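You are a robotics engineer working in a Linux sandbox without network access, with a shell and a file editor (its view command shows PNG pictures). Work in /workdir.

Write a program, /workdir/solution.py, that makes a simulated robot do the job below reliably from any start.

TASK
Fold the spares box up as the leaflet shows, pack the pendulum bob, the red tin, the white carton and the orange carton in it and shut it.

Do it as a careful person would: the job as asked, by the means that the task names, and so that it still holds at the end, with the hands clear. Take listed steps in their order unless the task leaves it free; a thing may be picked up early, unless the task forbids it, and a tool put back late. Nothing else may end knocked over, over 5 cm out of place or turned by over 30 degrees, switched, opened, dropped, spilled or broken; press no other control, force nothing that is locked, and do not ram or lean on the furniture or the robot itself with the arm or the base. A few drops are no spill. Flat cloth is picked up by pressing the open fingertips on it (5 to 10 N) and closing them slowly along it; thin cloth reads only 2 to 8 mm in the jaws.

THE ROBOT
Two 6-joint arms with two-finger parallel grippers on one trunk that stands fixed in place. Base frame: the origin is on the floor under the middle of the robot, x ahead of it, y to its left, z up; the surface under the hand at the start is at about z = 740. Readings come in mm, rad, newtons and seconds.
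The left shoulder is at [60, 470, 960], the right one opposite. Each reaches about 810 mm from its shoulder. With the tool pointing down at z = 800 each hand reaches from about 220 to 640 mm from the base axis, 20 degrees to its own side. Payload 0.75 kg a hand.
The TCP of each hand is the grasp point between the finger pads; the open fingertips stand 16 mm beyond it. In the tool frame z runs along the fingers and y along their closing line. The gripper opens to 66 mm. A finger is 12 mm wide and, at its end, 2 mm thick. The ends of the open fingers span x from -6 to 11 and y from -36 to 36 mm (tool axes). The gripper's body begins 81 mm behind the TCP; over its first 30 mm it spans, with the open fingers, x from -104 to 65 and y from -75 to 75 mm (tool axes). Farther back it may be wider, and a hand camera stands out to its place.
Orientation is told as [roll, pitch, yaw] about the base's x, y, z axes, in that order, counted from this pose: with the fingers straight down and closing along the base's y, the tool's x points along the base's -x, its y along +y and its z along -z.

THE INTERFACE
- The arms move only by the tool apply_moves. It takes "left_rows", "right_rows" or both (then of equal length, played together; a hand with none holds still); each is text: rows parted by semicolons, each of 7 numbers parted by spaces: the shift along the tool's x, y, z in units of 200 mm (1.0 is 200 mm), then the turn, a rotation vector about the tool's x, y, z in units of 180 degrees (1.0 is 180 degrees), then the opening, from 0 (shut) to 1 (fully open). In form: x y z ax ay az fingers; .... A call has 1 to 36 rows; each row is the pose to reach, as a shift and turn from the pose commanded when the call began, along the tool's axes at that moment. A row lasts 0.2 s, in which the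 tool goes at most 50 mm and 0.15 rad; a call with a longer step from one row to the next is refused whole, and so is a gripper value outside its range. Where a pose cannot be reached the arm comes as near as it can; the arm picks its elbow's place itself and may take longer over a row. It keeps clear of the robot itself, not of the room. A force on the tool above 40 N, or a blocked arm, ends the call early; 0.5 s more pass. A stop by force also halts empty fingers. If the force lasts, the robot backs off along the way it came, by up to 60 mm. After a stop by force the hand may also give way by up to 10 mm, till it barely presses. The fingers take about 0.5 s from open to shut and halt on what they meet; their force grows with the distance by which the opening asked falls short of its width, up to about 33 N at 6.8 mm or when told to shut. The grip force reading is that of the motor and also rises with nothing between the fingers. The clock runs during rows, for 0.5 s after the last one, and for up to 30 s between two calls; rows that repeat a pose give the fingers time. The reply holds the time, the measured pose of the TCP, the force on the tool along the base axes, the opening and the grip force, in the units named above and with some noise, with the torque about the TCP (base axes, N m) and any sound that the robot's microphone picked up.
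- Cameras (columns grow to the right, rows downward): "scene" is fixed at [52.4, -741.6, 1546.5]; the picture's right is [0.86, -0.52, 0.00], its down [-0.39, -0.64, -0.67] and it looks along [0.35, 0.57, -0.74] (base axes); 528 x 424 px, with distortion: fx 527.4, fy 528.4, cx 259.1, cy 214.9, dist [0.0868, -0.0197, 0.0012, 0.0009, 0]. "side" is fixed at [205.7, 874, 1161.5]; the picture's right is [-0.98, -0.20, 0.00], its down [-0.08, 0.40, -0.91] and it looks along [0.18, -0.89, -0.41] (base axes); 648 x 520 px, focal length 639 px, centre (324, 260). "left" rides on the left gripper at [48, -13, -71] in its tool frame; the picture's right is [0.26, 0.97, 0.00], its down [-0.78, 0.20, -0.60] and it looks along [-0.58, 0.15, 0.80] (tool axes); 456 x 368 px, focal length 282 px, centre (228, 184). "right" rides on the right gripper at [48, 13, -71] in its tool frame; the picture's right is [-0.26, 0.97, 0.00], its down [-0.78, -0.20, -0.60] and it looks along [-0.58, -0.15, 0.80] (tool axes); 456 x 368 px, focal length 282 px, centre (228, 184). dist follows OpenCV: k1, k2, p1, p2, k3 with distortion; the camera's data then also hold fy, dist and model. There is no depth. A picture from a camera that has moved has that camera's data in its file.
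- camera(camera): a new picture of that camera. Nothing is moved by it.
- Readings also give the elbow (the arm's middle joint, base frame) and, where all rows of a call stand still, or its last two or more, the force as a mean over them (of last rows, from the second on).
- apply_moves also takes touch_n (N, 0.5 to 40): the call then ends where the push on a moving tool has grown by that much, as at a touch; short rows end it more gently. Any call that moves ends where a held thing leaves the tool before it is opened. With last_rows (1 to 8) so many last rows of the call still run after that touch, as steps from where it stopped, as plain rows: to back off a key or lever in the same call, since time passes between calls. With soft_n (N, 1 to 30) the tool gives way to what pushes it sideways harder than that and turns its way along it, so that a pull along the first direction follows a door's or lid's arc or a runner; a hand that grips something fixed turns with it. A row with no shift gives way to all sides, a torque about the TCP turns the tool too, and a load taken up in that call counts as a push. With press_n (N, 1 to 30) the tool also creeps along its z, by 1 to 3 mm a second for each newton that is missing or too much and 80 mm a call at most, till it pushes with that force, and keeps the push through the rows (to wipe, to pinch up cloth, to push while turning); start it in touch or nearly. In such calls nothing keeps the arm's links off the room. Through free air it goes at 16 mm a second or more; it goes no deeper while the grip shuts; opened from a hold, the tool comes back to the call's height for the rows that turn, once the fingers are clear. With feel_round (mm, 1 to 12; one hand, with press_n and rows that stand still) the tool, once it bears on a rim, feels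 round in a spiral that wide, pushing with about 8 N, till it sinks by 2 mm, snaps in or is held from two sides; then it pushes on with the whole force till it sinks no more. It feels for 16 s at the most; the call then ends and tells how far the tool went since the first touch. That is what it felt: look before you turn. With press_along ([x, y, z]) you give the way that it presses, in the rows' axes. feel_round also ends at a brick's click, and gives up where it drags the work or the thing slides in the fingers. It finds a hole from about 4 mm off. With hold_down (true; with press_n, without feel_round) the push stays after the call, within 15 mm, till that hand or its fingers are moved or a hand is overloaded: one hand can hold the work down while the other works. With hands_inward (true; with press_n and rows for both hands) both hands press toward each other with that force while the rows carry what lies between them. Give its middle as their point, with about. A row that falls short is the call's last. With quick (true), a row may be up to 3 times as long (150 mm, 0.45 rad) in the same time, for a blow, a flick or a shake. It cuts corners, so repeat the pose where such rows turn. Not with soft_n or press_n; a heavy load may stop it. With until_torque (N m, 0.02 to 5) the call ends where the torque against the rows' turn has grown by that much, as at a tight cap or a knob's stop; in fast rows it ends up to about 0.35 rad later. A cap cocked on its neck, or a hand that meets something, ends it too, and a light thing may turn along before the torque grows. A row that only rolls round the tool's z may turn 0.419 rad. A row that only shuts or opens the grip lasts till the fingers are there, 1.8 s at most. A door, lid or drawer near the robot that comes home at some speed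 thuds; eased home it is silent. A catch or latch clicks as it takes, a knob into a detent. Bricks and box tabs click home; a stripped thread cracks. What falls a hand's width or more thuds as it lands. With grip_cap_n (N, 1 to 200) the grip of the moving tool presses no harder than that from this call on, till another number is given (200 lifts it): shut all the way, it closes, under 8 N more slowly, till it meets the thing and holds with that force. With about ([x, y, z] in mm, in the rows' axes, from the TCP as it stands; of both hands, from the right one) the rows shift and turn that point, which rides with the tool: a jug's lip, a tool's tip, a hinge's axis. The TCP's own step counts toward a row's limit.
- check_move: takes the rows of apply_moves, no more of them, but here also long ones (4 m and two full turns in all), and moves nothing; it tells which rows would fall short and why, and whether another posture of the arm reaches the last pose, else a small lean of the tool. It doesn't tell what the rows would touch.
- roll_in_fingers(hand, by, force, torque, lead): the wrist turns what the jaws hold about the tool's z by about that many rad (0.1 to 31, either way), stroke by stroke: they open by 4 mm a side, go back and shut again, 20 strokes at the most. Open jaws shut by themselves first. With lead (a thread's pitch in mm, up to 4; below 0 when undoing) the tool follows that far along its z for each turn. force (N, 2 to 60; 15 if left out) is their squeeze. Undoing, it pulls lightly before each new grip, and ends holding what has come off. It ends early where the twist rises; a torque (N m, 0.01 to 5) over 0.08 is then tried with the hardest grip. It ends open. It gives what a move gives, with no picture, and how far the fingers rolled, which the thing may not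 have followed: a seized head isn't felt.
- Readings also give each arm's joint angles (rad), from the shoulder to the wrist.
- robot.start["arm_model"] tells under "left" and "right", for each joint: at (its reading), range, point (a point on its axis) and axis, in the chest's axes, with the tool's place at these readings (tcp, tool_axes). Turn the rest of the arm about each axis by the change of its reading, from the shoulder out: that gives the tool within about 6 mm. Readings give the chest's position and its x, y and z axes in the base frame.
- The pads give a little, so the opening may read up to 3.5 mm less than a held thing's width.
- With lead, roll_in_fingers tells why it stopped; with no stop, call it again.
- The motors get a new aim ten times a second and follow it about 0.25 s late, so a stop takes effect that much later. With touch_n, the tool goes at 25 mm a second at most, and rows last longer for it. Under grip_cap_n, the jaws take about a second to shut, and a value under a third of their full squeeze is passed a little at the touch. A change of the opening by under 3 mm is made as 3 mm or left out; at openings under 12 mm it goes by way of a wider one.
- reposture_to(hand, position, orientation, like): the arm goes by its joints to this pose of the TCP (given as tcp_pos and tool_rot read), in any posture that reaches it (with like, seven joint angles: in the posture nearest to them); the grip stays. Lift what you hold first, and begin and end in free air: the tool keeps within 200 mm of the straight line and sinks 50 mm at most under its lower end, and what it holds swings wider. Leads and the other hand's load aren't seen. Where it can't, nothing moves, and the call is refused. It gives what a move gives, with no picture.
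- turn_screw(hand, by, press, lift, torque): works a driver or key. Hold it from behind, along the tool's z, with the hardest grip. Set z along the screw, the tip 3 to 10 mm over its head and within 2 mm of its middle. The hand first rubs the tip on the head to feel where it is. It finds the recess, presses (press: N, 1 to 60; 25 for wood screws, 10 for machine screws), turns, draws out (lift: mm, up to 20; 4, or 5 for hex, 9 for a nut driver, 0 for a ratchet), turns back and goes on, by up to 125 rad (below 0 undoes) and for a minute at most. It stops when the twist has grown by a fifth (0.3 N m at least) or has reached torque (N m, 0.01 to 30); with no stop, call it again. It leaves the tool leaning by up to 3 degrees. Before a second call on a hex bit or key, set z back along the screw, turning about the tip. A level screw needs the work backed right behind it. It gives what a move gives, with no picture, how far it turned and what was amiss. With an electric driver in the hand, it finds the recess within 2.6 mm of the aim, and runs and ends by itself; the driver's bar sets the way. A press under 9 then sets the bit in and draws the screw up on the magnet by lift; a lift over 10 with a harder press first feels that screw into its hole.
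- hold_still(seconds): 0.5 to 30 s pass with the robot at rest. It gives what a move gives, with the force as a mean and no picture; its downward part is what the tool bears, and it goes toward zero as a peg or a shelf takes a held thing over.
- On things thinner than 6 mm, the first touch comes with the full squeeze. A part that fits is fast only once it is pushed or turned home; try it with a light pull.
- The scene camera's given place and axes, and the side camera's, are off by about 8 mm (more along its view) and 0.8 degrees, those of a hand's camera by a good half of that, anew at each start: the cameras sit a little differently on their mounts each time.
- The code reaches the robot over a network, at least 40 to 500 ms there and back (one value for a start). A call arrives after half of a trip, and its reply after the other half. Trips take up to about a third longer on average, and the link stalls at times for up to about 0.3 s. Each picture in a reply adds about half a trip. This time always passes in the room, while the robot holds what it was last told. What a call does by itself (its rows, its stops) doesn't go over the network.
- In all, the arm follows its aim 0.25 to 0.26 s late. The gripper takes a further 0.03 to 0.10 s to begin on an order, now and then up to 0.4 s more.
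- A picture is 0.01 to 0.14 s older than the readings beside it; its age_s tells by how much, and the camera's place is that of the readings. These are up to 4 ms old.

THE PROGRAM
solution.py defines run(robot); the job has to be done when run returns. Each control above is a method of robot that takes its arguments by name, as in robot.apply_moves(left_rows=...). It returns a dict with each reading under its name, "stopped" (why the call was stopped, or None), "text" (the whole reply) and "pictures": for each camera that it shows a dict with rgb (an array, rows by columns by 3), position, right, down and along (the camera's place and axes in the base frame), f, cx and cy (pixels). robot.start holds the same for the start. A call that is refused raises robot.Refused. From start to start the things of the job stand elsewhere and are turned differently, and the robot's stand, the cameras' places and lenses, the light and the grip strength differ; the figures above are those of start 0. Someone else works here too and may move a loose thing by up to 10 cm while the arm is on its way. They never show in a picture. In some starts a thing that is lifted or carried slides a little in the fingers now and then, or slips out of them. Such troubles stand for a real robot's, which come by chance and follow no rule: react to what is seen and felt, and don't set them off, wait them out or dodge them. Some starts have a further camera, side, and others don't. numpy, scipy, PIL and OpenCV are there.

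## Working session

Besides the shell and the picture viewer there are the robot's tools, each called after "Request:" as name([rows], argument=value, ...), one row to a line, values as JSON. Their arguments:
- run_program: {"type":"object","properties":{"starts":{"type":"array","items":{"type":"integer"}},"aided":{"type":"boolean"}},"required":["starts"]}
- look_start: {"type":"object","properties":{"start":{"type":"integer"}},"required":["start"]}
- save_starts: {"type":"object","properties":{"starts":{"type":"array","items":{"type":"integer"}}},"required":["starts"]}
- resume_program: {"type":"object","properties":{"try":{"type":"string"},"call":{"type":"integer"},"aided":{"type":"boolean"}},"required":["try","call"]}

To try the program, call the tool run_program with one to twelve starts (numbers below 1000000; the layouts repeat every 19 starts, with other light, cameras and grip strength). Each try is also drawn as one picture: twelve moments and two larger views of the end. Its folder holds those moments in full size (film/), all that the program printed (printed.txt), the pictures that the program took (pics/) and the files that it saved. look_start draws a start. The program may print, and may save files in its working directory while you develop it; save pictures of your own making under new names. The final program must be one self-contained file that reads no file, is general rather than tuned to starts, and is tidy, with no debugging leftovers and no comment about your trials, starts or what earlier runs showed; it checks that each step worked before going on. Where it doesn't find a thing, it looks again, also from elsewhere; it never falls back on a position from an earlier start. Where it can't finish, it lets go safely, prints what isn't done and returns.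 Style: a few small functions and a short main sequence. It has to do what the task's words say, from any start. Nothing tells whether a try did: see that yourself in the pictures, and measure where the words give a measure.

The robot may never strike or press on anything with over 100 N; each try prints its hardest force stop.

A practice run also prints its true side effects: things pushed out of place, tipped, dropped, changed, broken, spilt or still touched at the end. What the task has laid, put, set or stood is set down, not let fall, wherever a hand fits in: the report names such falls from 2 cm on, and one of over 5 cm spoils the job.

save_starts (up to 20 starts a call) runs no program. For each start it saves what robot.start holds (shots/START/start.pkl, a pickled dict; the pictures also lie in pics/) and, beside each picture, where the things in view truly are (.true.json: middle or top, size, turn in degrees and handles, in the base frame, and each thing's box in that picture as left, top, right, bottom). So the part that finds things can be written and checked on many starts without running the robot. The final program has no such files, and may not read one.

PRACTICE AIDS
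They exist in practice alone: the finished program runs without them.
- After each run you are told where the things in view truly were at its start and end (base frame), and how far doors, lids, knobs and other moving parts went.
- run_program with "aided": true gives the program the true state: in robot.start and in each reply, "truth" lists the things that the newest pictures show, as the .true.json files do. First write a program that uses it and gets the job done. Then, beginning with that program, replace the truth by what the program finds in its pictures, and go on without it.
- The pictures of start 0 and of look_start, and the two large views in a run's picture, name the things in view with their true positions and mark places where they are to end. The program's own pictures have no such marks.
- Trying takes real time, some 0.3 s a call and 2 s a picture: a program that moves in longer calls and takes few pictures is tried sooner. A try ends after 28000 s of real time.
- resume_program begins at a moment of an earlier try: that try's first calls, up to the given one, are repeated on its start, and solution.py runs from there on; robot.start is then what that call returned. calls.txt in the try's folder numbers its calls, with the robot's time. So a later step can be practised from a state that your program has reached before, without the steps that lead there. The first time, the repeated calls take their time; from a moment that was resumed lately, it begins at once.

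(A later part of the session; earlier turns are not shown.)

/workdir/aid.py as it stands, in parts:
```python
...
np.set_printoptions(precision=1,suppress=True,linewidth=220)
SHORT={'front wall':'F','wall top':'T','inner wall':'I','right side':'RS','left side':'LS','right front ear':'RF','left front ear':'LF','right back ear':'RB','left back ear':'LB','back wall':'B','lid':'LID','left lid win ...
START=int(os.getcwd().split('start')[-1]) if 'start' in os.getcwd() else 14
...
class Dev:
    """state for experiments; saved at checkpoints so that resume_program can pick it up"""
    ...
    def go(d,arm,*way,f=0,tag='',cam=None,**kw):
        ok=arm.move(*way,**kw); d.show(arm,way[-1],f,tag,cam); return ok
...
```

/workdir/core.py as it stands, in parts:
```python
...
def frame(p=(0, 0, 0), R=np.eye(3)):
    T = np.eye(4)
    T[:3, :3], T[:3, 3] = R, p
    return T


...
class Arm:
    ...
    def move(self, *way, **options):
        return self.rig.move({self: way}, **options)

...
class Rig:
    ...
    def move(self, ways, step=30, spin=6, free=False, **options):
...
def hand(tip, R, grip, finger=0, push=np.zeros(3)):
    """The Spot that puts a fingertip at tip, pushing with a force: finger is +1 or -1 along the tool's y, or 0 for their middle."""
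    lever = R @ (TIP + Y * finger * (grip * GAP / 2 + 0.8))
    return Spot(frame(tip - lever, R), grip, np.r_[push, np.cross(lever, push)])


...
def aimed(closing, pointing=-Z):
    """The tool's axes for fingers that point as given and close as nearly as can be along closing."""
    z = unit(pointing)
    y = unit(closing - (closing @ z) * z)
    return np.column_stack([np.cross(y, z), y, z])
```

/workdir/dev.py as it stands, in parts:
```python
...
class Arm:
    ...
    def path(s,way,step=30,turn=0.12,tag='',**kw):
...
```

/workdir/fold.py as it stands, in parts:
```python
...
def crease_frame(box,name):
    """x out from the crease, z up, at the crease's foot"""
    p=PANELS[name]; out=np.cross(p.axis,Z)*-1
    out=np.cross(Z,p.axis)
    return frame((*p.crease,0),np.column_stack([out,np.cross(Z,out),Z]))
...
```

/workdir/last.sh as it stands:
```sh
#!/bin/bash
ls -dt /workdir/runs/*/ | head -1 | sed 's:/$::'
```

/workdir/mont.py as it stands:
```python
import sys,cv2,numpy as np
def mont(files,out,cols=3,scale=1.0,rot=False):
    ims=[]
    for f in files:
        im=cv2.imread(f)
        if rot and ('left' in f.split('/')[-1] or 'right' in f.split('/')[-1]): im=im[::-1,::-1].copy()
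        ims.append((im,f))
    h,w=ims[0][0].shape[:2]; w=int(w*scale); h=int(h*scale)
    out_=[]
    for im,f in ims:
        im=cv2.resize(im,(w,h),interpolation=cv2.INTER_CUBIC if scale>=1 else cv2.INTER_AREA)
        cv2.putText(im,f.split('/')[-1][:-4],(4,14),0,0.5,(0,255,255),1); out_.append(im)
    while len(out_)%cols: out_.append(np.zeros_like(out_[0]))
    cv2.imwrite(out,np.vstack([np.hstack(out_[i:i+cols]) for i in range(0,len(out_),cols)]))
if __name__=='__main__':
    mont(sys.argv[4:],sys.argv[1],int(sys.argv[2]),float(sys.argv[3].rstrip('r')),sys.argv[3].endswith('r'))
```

```bash
cd /workdir; cat $(./last.sh)/log.txt; ls $(./last.sh) $(./last.sh)/pics | head -40; tail -2 runs/032_start14/calls.txt
```

```text
171 l hold   [-0.3 59.9  4.8] dp [-0.2 -0.2 -0.1] dr [ 0.3 -0.3 -0.5] F [-9 10 19] g 0.0 26.5   box 425 -139 -2 | RS=58.4
174 r to110  [-85.2 -36.7  37.8] dp [-5.1  3.4 -0.1] dr [-0.2  0.5 -0.1] F [-11  -9   3] g 31.9 0.0   box 425 -139 -2 | RS=104.2
177 r back   [-118.8  -38.9   28.6] dp [-1.5  1.2  1.2] dr [-0.2 -0.1 -0.4] F [2 3 6] g 31.9 0.1   box 425 -139 -2 | RS=63.4
179 r to110  [-86.5 -37.   37.3] dp [-6.3  3.  -0.6] dr [-0.1  0.7  0.4] F [-11  -9   3] g 31.9 0.1   box 426 -139 -2 | RS=103.0
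182 r back   [-118.   -38.9   27.9] dp [-0.6  1.1  0.4] dr [-0.1 -0.  -0.1] F [1 3 6] g 31.9 0.2   box 427 -139 -1 | RS=61.8
184 r to130  [-72.9 -36.1  32.6] dp [-5.9  4.   0.8] dr [-0.2  0.3  0.3] F [-12  -9   4] g 31.9 0.0   box 427 -139 -1 | RS=122.6
187 r back   [-118.5  -39.7   26.1] dp [0.2 0.3 0.6] dr [ 0.2 -0.2 -0. ] F [3 2 4] g 31.9 0.1   box 427 -139 -1 | RS=67.3
189 r to150  [-63.6 -34.9  25.8] dp [-7.1  5.1  3.6] dr [0.  0.4 0.1] F [-14 -10  12] g 32.1 1.3   box 427 -139 -1 | RS=140.9 RF=-11.7 RB=-11.7
192 r back   [-116.4  -40.1   27.9] dp [ 1.  -0.   0.4] dr [-0.   0.  -0.2] F [1 2 4] g 31.9 0.0   box 427 -139 -1 | RS=78.8 RF=-2.7 RB=-2.6
194 r to165  [-58.6 -35.   22.1] dp [-6.6  5.1  7. ] dr [ 0.   0.4 -0.4] F [-15 -12  22] g 32.7 3.0   box 427 -139 -1 | RS=149.0 RF=-33.3 RB=-33.2
197 r back   [-117.2  -39.8   27.1] dp [0.5 0.2 0.1] dr [ 0.  -0.2 -0.3] F [2 2 4] g 31.9 0.0   box 428 -139 -1 | RS=87.2 RF=-28.3 RB=-28.3
199 r to178  [-53.3 -35.6  15.2] dp [-4.7  4.3 10.3] dr [ 0.3 -0.  -0.3] F [-17 -14  28] g 32.7 3.5   box 428 -139 -1 | RS=161.4 RF=-78.8 RB=-78.8
202 r back   [-118.1  -39.9   26.7] dp [0.6 0.2 1.3] dr [-0.1 -0.1 -0.4] F [1 2 5] g 31.9 0.1   box 428 -139 -1 | RS=93.4 RF=-40.9 RB=-40.9
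== saved 204 
/workdir/runs/033_start14:
calls.txt
film
film.png
log.txt
pics
printed.txt
solution.py
state_204.pkl

/workdir/runs/033_start14/pics:
202_right.json
202_right.png
209_right.json
209_right.png
213_right.json
213_right.png
215_right.json
215_right.png
219_right.json
219_right.png
221_right.json
221_right.png
224_right.json
224_right.png
227_right.json
227_right.png
230_right.json
230_right.png
232_right.json
232_right.png
236_right.json
236_right.png
238_right.json
238_right.png
241_right.json
241_right.png
242_side.json
242_side.png
243_scene.json
167 227.6 s hold_still
168 227.7 s camera
```

```bash
cd /workdir; d=$(./last.sh); python3 mont.py v/a.png 2 1.0 $d/pics/242_side.png $d/pics/243_scene.png $d/pics/238_right.png $d/pics/241_right.png
```

```text
(no output)
```

View /workdir/v/a.png

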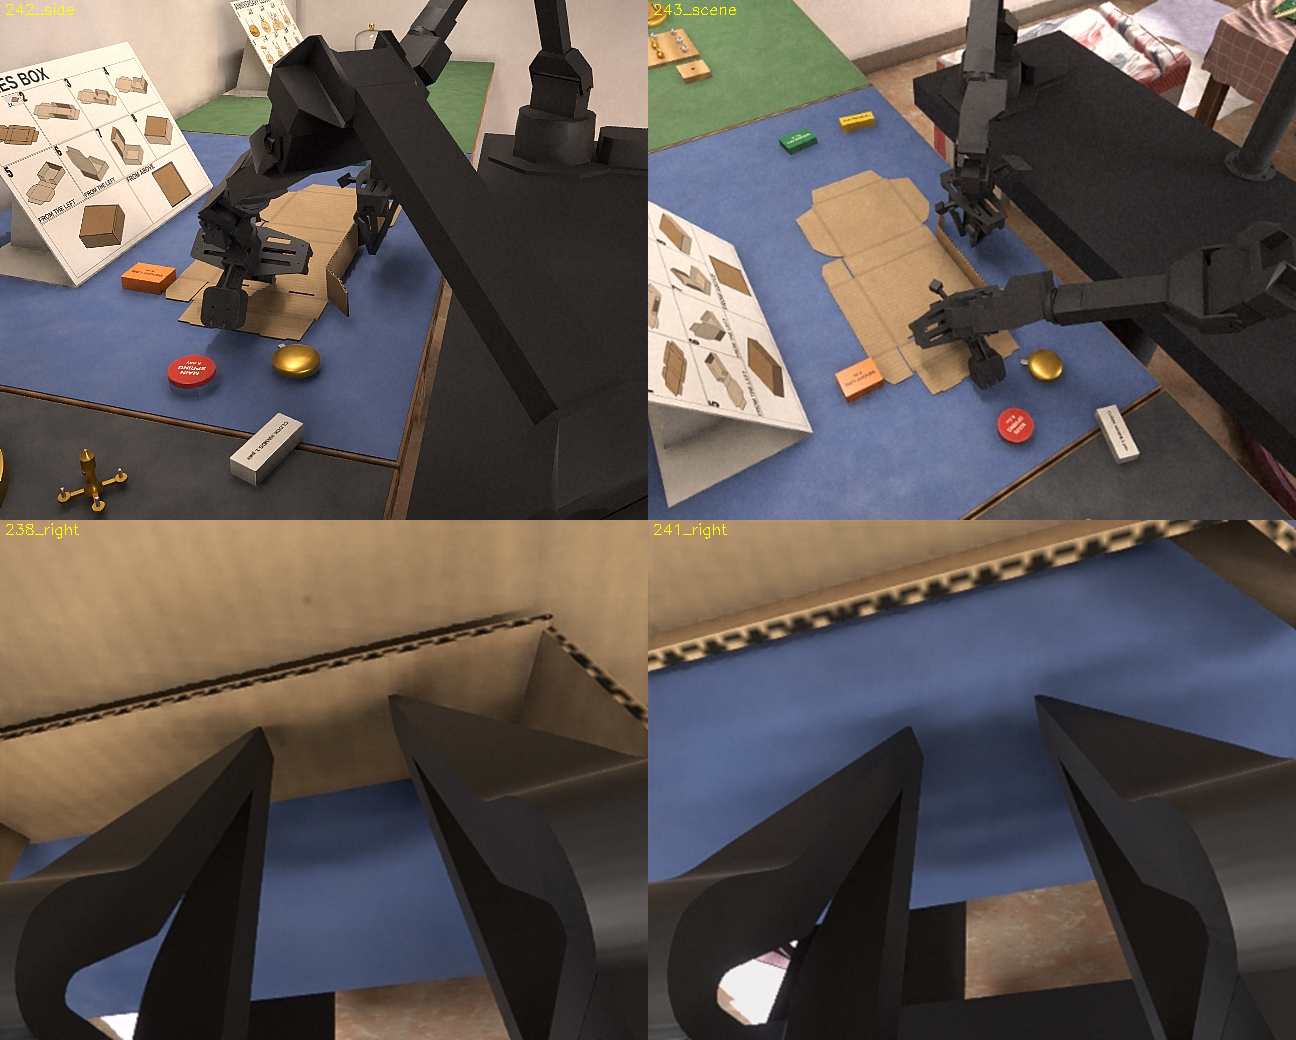

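```bash
cd /workdir; cat > solution.py <<'E'
import sys; sys.path.insert(0,'/workdir')
from fold import *
@guard
def run(s):
    d=Dev(s,('033_start14',204)); R,L=d.R,d.L; B=d.box
    B.T=B.T@frame((3,0,0))
    H=B.T@crease_frame(B,'right side'); out=H[:3,0]
    def arc(phi,side,r=38): 
        return hand(put(H,(r*np.cos(phi*DEG)+side*(4+3*abs(np.sin(phi*DEG)))*np.sin(phi*DEG),40,1.5+r*np.sin(phi*DEG)-2*side*np.cos(phi*DEG))),aimed(-Y),0.5)
    up=lambda x:hand(put(H,(x,40,70)),aimed(-Y),0.5)
    R.move(up(45),up(-35),arc(125,-1))
    for low in (75,60,40,20,0):
        d.go(R,*[arc(p,-1) for p in np.arange(120,low-1,-5)],tag='to%d'%low,cam='right')
        d.go(R,*[arc(p,-1) for p in np.arange(low,126,5)],tag='back',cam='right')
    R.move(up(-35),up(55),arc(15,1))
    for top in (90,110,130):
        d.go(R,*[arc(p,1) for p in np.arange(20,top+1,5)],tag='to%d'%top,cam='right')
        d.go(R,*[arc(p,1) for p in np.arange(top,15,-5)],tag='back',cam='right')
E
```

```text
(no output)
```

Request:
resume_program(try="033_start14", call=204, aided=true)

```text
start 14: the program ran to its end; ended at 398 s after 34 calls; force stops 1, the hardest at 44 N; side effects: wp is still touched; picture: runs/034_start14/film.png
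truly, at the start (base frame, mm): spares box middle [365.0, -130.0, 741.0], turned 171.0 degrees; pendulum bob middle [343.0, 99.0, 749.0], turned -134.0 degrees; spares box inside top [365.0, -131.0, 743.0], turned 171.0 degrees; red tin middle [439.0, 160.0, 749.0], turned 12.0 degrees; white carton middle [322.0, 244.0, 749.0], turned 73.0 degrees; orange carton middle [583.0, -30.0, 750.0], turned -1.0 degrees; spares box right side middle [255.0, -112.0, 741.0], turned to 0.0 degrees (shut 90.0, open 0.0); spares box back wall middle [348.0, -240.0, 741.0], turned to -0.0 degrees (shut 90.0, open 0.0); spares box front wall middle [382.0, -20.0, 741.0], turned to -0.0 degrees (shut 90.0, open 0.0); spares box right back ear middle [238.0, -222.0, 741.0], turned to 0.0 degrees (shut 90.0, open 0.0); spares box left side middle [475.0, -147.0, 741.0], turned to 0.0 degrees (shut 90.0, open 0.0); spares box right front ear middle [273.0, -1.0, 741.0], turned to -0.0 degrees (shut 90.0, open 0.0); spares box wall top middle [387.0, 8.0, 741.0], turned to -0.0 degrees (shut 90.0, open 0.0); spares box left back ear middle [458.0, -256.0, 741.0], turned to 0.0 degrees (shut 90.0, open 0.0); spares box inner wall middle [391.0, 35.0, 741.0], turned to 0.0 degrees (shut 90.0, open 0.0); spares box left front ear middle [492.0, -36.0, 741.0], turned to -0.0 degrees (shut 90.0, open 0.0)
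truly, at the end (base frame, mm): spares box middle [376.0, -145.0, 741.0], turned 178.0 degrees; pendulum bob middle [343.0, 99.0, 749.0], turned -134.0 degrees; spares box inside top [376.0, -146.0, 743.0], turned 178.0 degrees; red tin middle [439.0, 160.0, 749.0], turned 12.0 degrees; white carton middle [322.0, 244.0, 749.0], turned 73.0 degrees; orange carton middle [595.0, -30.0, 750.0], turned -2.0 degrees; spares box right side middle [291.0, -142.0, 766.0], turned to 91.9 degrees (shut 90.0, open 0.0); spares box front wall middle [380.0, -34.0, 742.0], turned to 0.1 degrees (shut 90.0, open 0.0); spares box wall top middle [381.0, -6.0, 742.0], turned to -0.1 degrees (shut 90.0, open 0.0); spares box left front ear middle [491.0, -36.0, 742.0], turned to 0.3 degrees (shut 90.0, open 0.0); spares box right back ear middle [271.0, -247.0, 766.0], turned to -36.0 degrees (shut 90.0, open 0.0); spares box inner wall middle [382.0, 22.0, 742.0], turned to -0.0 degrees (shut 90.0, open 0.0); spares box left side middle [487.0, -148.0, 742.0], turned to 1.0 degrees (shut 90.0, open 0.0); spares box back wall middle [373.0, -256.0, 741.0], turned to 0.0 degrees (shut 90.0, open 0.0); spares box right front ear middle [277.0, -35.0, 767.0], turned to -36.0 degrees (shut 90.0, open 0.0); spares box left back ear middle [484.0, -259.0, 742.0], turned to 0.3 degrees (shut 90.0, open 0.0)
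truly, parts that move: spares box right side turns from 90 (shut) to 0 (open) degrees: 0 at the start, 0 to 161.5 on the way, 91.9 at the end; spares box back wall turns from 90 (shut) to 0 (open) degrees: -0 at the start, -0 to 0.1 on the way, 0 at the end; spares box front wall turns from 90 (shut) to 0 (open) degrees: -0 at the start, -0 to 0.3 on the way, 0.1 at the end; spares box right back ear turns from 90 (shut) to 0 (open) degrees: 0 at the start, -78.9 to 0.1 on the way, -36 at the end; spares box left side turns from 90 (shut) to 0 (open) degrees: 0 at the start, 0 to 1 on the way, 1 at the end; spares box right front ear turns from 90 (shut) to 0 (open) degrees: -0 at the start, -78.9 to -0 on the way, -36 at the end; spares box wall top turns from 90 (shut) to 0 (open) degrees: -0 at the start, -0.1 to -0 on the way, -0.1 at the end; spares box left back ear turns from 90 (shut) to 0 (open) degrees: 0 at the start, 0 to 0.3 on the way, 0.3 at the end
```

```bash
cd /workdir; cat $(./last.sh)/log.txt
```

```text
207 r to75   [-81.2 -42.7  38. ] dp [ 8.3 -2.6 -0.8] dr [-0.  -0.5 -1.4] F [13 11 -8] g 32.1 1.1   box 427 -139 -1 | RS=82.4 RF=-39.5 RB=-40.7
209 r back   [-57.1 -38.2  32.2] dp [2.2 1.7 0.7] dr [ 0.1 -0.3  0.2] F [-4 -3  3] g 31.9 0.1   box 427 -139 -1 | RS=82.7 RF=-39.4 RB=-40.7
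211 r to60   [-88.4 -43.4  38. ] dp [11.2 -3.4  2.5] dr [ 0.3 -0.8 -2. ] F [14  9 -3] g 31.9 0.7   box 422 -142 -2 | RS=81.6 RF=-35.6 RB=-36.2
213 r back   [-57.8 -38.5  32.1] dp [1.6 1.5 0.7] dr [ 0.  -0.1  0.1] F [-8 -9  2] g 31.9 0.1   box 422 -142 -2 | RS=82.0 RF=-35.5 RB=-36.0
215 r to40   [-90.3 -41.6  36.9] dp [21.  -1.9  9.3] dr [ 1.5 -1.8 -2.1] F [13  5 15] g 31.9 0.4   box 420 -144 -2 | RS=81.1 RF=-33.4 RB=-33.9
217 r back   [-59.1 -37.9  32.3] dp [0.3 2.1 0.9] dr [ 0.  -0.2  0.2] F [-7 -8  3] g 31.9 0.0   box 418 -144 -2 | RS=81.3 RF=-32.1 RB=-32.6
219 r to20   [-91.2 -39.   34.5] dp [28.6  0.5 17.9] dr [ 2.3 -2.6 -2.1] F [15  4 25] g 31.9 0.3   box 418 -144 -2 | RS=80.6 RF=-31.7 RB=-32.3
221 r back   [-57.9 -38.7  31.5] dp [1.4 1.3 0. ] dr [ 0.1 -0.2 -0. ] F [-8 -8  3] g 31.9 0.0   box 414 -146 -2 | RS=80.5 RF=-28.7 RB=-30.7
223 r to0    [-97.9 -42.4  20.7] dp [26.  -2.7 17.1] dr [ 1.6 -2.  -2.4] F [ 0 -1 -9] g 31.9 0.1 stopped in row 25 (right hand): the force on the tool passed its limit  box 408 -149 -3 | RS=77.7 RF=-21.5 RB=-23.0
225 r back   [-52.6 -31.2  45.7] dp [ 6.5  8.3 14.2] dr [ 1.6 -1.2  0.1] F [-8 -7  2] g 31.9 0.0   box 402 -150 -4 | RS=79.3 RF=-25.2 RB=-27.0
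228 r to90   [-87.5 -33.3  52.6] dp [ 5.8  6.2 13. ] dr [ 1.7 -0.9  0.4] F [-7 -9  2] g 31.9 0.1   box 376 -145 -2 | RS=93.5 RF=-36.0 RB=-36.0
230 r back   [-117.1  -32.4   25.4] dp [ 6.4  7.3 12.7] dr [ 1.2 -1.4 -0.3] F [3 2 4] g 31.9 0.0   box 376 -145 -2 | RS=93.4 RF=-36.0 RB=-36.0
232 r to110  [-73.5 -32.6  51.4] dp [ 6.1  6.9 13.5] dr [ 1.7 -1.   0.4] F [-7 -9  1] g 31.9 0.1   box 376 -145 -2 | RS=92.1 RF=-36.0 RB=-36.0
234 r back   [-117.3  -34.    24.6] dp [ 6.3  5.6 11.9] dr [ 1.4 -1.1 -0.2] F [-1 -2  3] g 31.9 0.1   box 376 -145 -2 | RS=92.1 RF=-36.0 RB=-36.0
236 r to130  [-61.3 -32.6  45.7] dp [ 5.3  7.  13.7] dr [ 1.5 -1.1  0. ] F [-8 -8  2] g 31.9 0.0   box 376 -145 -2 | RS=91.9 RF=-36.0 RB=-36.0
238 r back   [-116.5  -33.4   25.4] dp [ 7.1  6.3 12.7] dr [ 1.2 -1.2 -0.2] F [2 2 5] g 31.9 0.0   box 376 -145 -2 | RS=91.9 RF=-36.0 RB=-36.0
```

```bash
cd /workdir; ls; wc -l *.py
```

```text
__pycache__
aid.py
boxfit.py
cal3.py
cal4.py
cal5.py
cal_fit.pkl
calan.py
calan2.py
colstat.py
core.py
dev.py
fold.py
fran.py
kan.py
last.sh
layouts.py
look.py
mont.py
off.py
old
pics
runs
shots
sight.py
solution.py
start0
t_cal.py
t_search.py
tips.py
v
viz.py
   74 aid.py
   80 boxfit.py
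   42 cal3.py
   17 cal4.py
   69 cal5.py
   11 calan.py
   31 calan2.py
   19 colstat.py
  223 core.py
  113 dev.py
  129 fold.py
   21 fran.py
    6 kan.py
   26 layouts.py
   50 look.py
   16 mont.py
    8 off.py
  240 sight.py
   18 solution.py
   11 t_cal.py
   12 t_search.py
   21 tips.py
   26 viz.py
 1263 total
```

```bash
cd /workdir; cat core.py
```

```text
from collections import Counter, namedtuple

import numpy as np
import cv2
from scipy.spatial.transform import Rotation

DEG = np.pi / 180
X, Y, Z = np.eye(3)
TABLE = 740.0
JOINTS = [0, 1, 3, 4, 5, 6]
GAP = 66.0
TIP = np.array([2.7, 0.0, 16.0])
STIFFNESS = np.array([82, 295, 283, 46, 60, 15])
STAND = (195, 860)
HULL = np.array([(x, y, z) for y0, z, xs in ((36, 16, (-2, 8)), (75, -75, (-30, 35)), (25, -65, (65,)), (25, -90, (-104,)), (30, -200, (-30, 30)))
                 for x in xs for y in (-y0, y0)], float)
Spot = namedtuple("Spot", "T grip load", defaults=[np.zeros(6)])


def vec(*a):
    return np.array(a, float)


def unit(a):
    return a / np.linalg.norm(a)


def turn(axis, degrees):
    return cv2.Rodrigues(unit(vec(*axis)) * degrees * DEG)[0]


def rotvec(R):
    return Rotation.from_matrix(R).as_rotvec()


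def frame(p=(0, 0, 0), R=np.eye(3)):
    T = np.eye(4)
    T[:3, :3], T[:3, 3] = R, p
    return T


def twist(x):
    return frame(x[:3], cv2.Rodrigues(vec(*x[3:6]))[0])


def untwist(T):
    return np.r_[T[:3, 3], rotvec(T[:3, :3])]


def camera_frame(picture):
    axes = np.column_stack([picture[name] for name in ("right", "down", "along")])
    return frame(picture["position"], Rotation.from_matrix(axes).as_matrix())


def inv(T):
    return frame(-T[:3, :3].T @ T[:3, 3], T[:3, :3].T)


def put(T, points):
    return np.asarray(points, float) @ T[:3, :3].T + T[:3, 3]


def about(point, R):
    return frame(point - R @ point, R)


def blend(A, B, t):
    R = A[:3, :3] @ cv2.Rodrigues(t * rotvec(A[:3, :3].T @ B[:3, :3]))[0]
    return frame(A[:3, 3] + t * (B[:3, 3] - A[:3, 3]), R)


def clear_of_stand(T):
    points = put(T, HULL)
    return bool(np.all((points[:, 0] > STAND[0]) | (points[:, 2] > STAND[1])))


class Arm:
    """One arm: its kinematics, the errors of its readings, and moves that allow for joint friction."""

    def __init__(self, rig, side):
        model = rig.robot.start["arm_model"][side]
        chest = vec(*rig.robot.start["chest position"])
        self.rig, self.side = rig, side
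        self.zero = vec(*model["at"])[JOINTS]
        self.limits = np.array(model["range"])[JOINTS]
        self.points = np.array(model["point"])[JOINTS] + chest
        self.axes = np.array([unit(vec(*a)) for a in np.array(model["axis"])[JOINTS]])
        self.home = frame(model["tcp"] + chest, Rotation.from_matrix(np.array(model["tool_axes"]).T).as_matrix())
        self.errors = np.zeros(17)
        self.mount = inv(self.forward(self.q)[0]) @ camera_frame(rig.robot.start["pictures"][side])
        self.aim, self.wanted, self.sense, self.load, self.grip = self.q, self.q, np.zeros(6), np.zeros(6), 1.0

    def read(self, key):
        return self.rig.last[f"{self.side}_{key}"]

    @property
    def q(self):
        return vec(*self.read("joint angles"))[JOINTS]

    @property
    def pose(self):
        return self.truly(self.q)[0]

    def truly(self, q, errors=None):
        """Where the tool really is at readings q, and its Jacobian: the errors are joint offsets, then the shoulder's shift and tilt."""
        errors = self.errors if errors is None else errors
        T, J, _ = self.forward(q + errors[:6])
        return frame(self.points[1]) @ twist([*errors[6:11], 0]) @ frame(-self.points[1]) @ T, J

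    def eye(self, q, errors=None):
        """Where the hand's camera really is at readings q: the last six errors are those of its mount."""
        errors = self.errors if errors is None else errors
        return self.truly(q, errors)[0] @ self.mount @ twist(errors[11:])

    def forward(self, q):
        T, points, axes = np.eye(4), np.zeros((6, 3)), np.zeros((6, 3))
        for j in range(6):
            points[j], axes[j] = put(T, self.points[j]), T[:3, :3] @ self.axes[j]
            T = T @ about(self.points[j], cv2.Rodrigues(self.axes[j] * (q[j] - self.zero[j]))[0])
        T = T @ self.home
        return T, np.vstack([np.cross(axes, T[:3, 3] - points).T, axes.T]), points

    def solve(self, goal, q):
        """Joint readings near q that put the tool truly at goal, and what is left over in mm."""
        weight = vec(1, 1, 1, 150, 150, 150)
        for _ in range(40):
            T, J = self.truly(q)
            miss = weight * np.r_[goal[:3, 3] - T[:3, 3], rotvec(goal[:3, :3] @ T[:3, :3].T)]
            if np.linalg.norm(miss) < 0.05:
                break
            J = J * weight[:, None]
            dq = np.linalg.solve(J.T @ J + 20 * np.eye(6), J.T @ miss)
            q = np.clip(q + dq * min(1, 0.3 / np.abs(dq).max()), self.limits[:, 0] + 0.04, self.limits[:, 1] - 0.04)
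        return q, np.linalg.norm(miss)

    def lag(self, q, sense):
        """By how much each joint trails its aim when it has last moved in the given sense."""
        points = self.forward(q)[2]
        reach = np.linalg.norm((points[4] - points[1])[:2]) / 500
        return sense * vec(3, 12 * reach, 8.5, 4.5, 4.5, 4.5) / 1000 + vec(0, -2 * reach, 0, 0, -1, 0) / 1000

    def plan(self, way, step, spin):
        """Joint aims along straight lines through way, a list of Spots."""
        q, sense, load, rows = self.wanted, self.sense, self.load, []
        last = Spot(self.truly(q)[0], self.grip, load)
        for goal in way:
            count = int(max(1, np.ceil(np.linalg.norm(goal.T[:3, 3] - last.T[:3, 3]) / step),
                            np.ceil(np.linalg.norm(rotvec(last.T[:3, :3].T @ goal.T[:3, :3])) / (spin * DEG)),
                            np.ceil(np.linalg.norm((goal.load - last.load)[:3]) / 10)))
            for t in np.arange(1, count + 1) / count:
                new, miss = self.solve(blend(last.T, goal.T, t), q)
                if miss > 3:
                    raise Stuck(f"the {self.side} hand cannot reach {goal.T[:3, 3].round()}")
                sense, q = np.clip(sense + (new - q) / 0.001, -1, 1), new
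                load = last.load + t * (goal.load - last.load)
                give = self.truly(q)[1].T @ load / 1000 / STIFFNESS
                rows.append((q + self.lag(q, sense) + give, last.grip + t * (goal.grip - last.grip), sense, q, load))
            last = goal
        return rows

    def text(self, rows):
        back, lines = inv(self.forward(self.aim)[0]), []
        for aim, grip, *_ in rows:
            T = back @ self.forward(aim)[0]
            lines.append(" ".join(f"{x:.6f}" for x in [*T[:3, 3] / 200, *rotvec(T[:3, :3]) / np.pi, np.clip(grip, 0, 1)]))
        return ";".join(lines)

    def move(self, *way, **options):
        return self.rig.move({self: way}, **options)

    def travel(self, *way):
        """Move through free air, and come to rest there."""
        return self.move(*way, way[-1], step=38, spin=7, free=True)

    def reaches(self, *way):
        try:
            return all(row[3][4] > 0.3 and clear_of_stand(self.truly(row[3])[0]) for row in self.plan(way, 60, 12))
        except Stuck:
            return False


class Stuck(Exception):
    """The job cannot go on."""


class Rig:
    """The robot with its two arms and its newest readings."""

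    def __init__(self, robot):
        self.robot, self.last = robot, robot.start
        self.left, self.right = Arm(self, "left"), Arm(self, "right")

    def move(self, ways, step=30, spin=6, free=False, **options):
        plans = {arm: arm.plan(way, step, spin) for arm, way in ways.items()}
        length = max(map(len, plans.values()))
        for first in range(0, length, 36):
            part = {arm: [rows[min(k, len(rows) - 1)] for k in range(first, min(length, first + 36))]
                    for arm, rows in plans.items()}
            self.last = self.robot.apply_moves(**{f"{arm.side}_rows": arm.text(rows) for arm, rows in part.items()}, **options)
            for arm, rows in part.items():
                arm.aim, arm.grip, arm.sense, arm.wanted, arm.load = rows[-1]
                if self.last["stopped"] or free:
                    arm.aim, arm.wanted, arm.load = arm.q + arm.lag(arm.q, arm.sense), arm.q, np.zeros(6)
            if self.last["stopped"]:
                return False
        return True


def hand(tip, R, grip, finger=0, push=np.zeros(3)):
    """The Spot that puts a fingertip at tip, pushing with a force: finger is +1 or -1 along the tool's y, or 0 for their middle."""
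    lever = R @ (TIP + Y * finger * (grip * GAP / 2 + 0.8))
    return Spot(frame(tip - lever, R), grip, np.r_[push, np.cross(lever, push)])


def tip_of(T, grip, finger=0):
    return put(T, TIP + Y * finger * (grip * GAP / 2 + 0.8))


def aimed(closing, pointing=-Z):
    """The tool's axes for fingers that point as given and close as nearly as can be along closing."""
    z = unit(pointing)
    y = unit(closing - (closing @ z) * z)
    return np.column_stack([np.cross(y, z), y, z])
```

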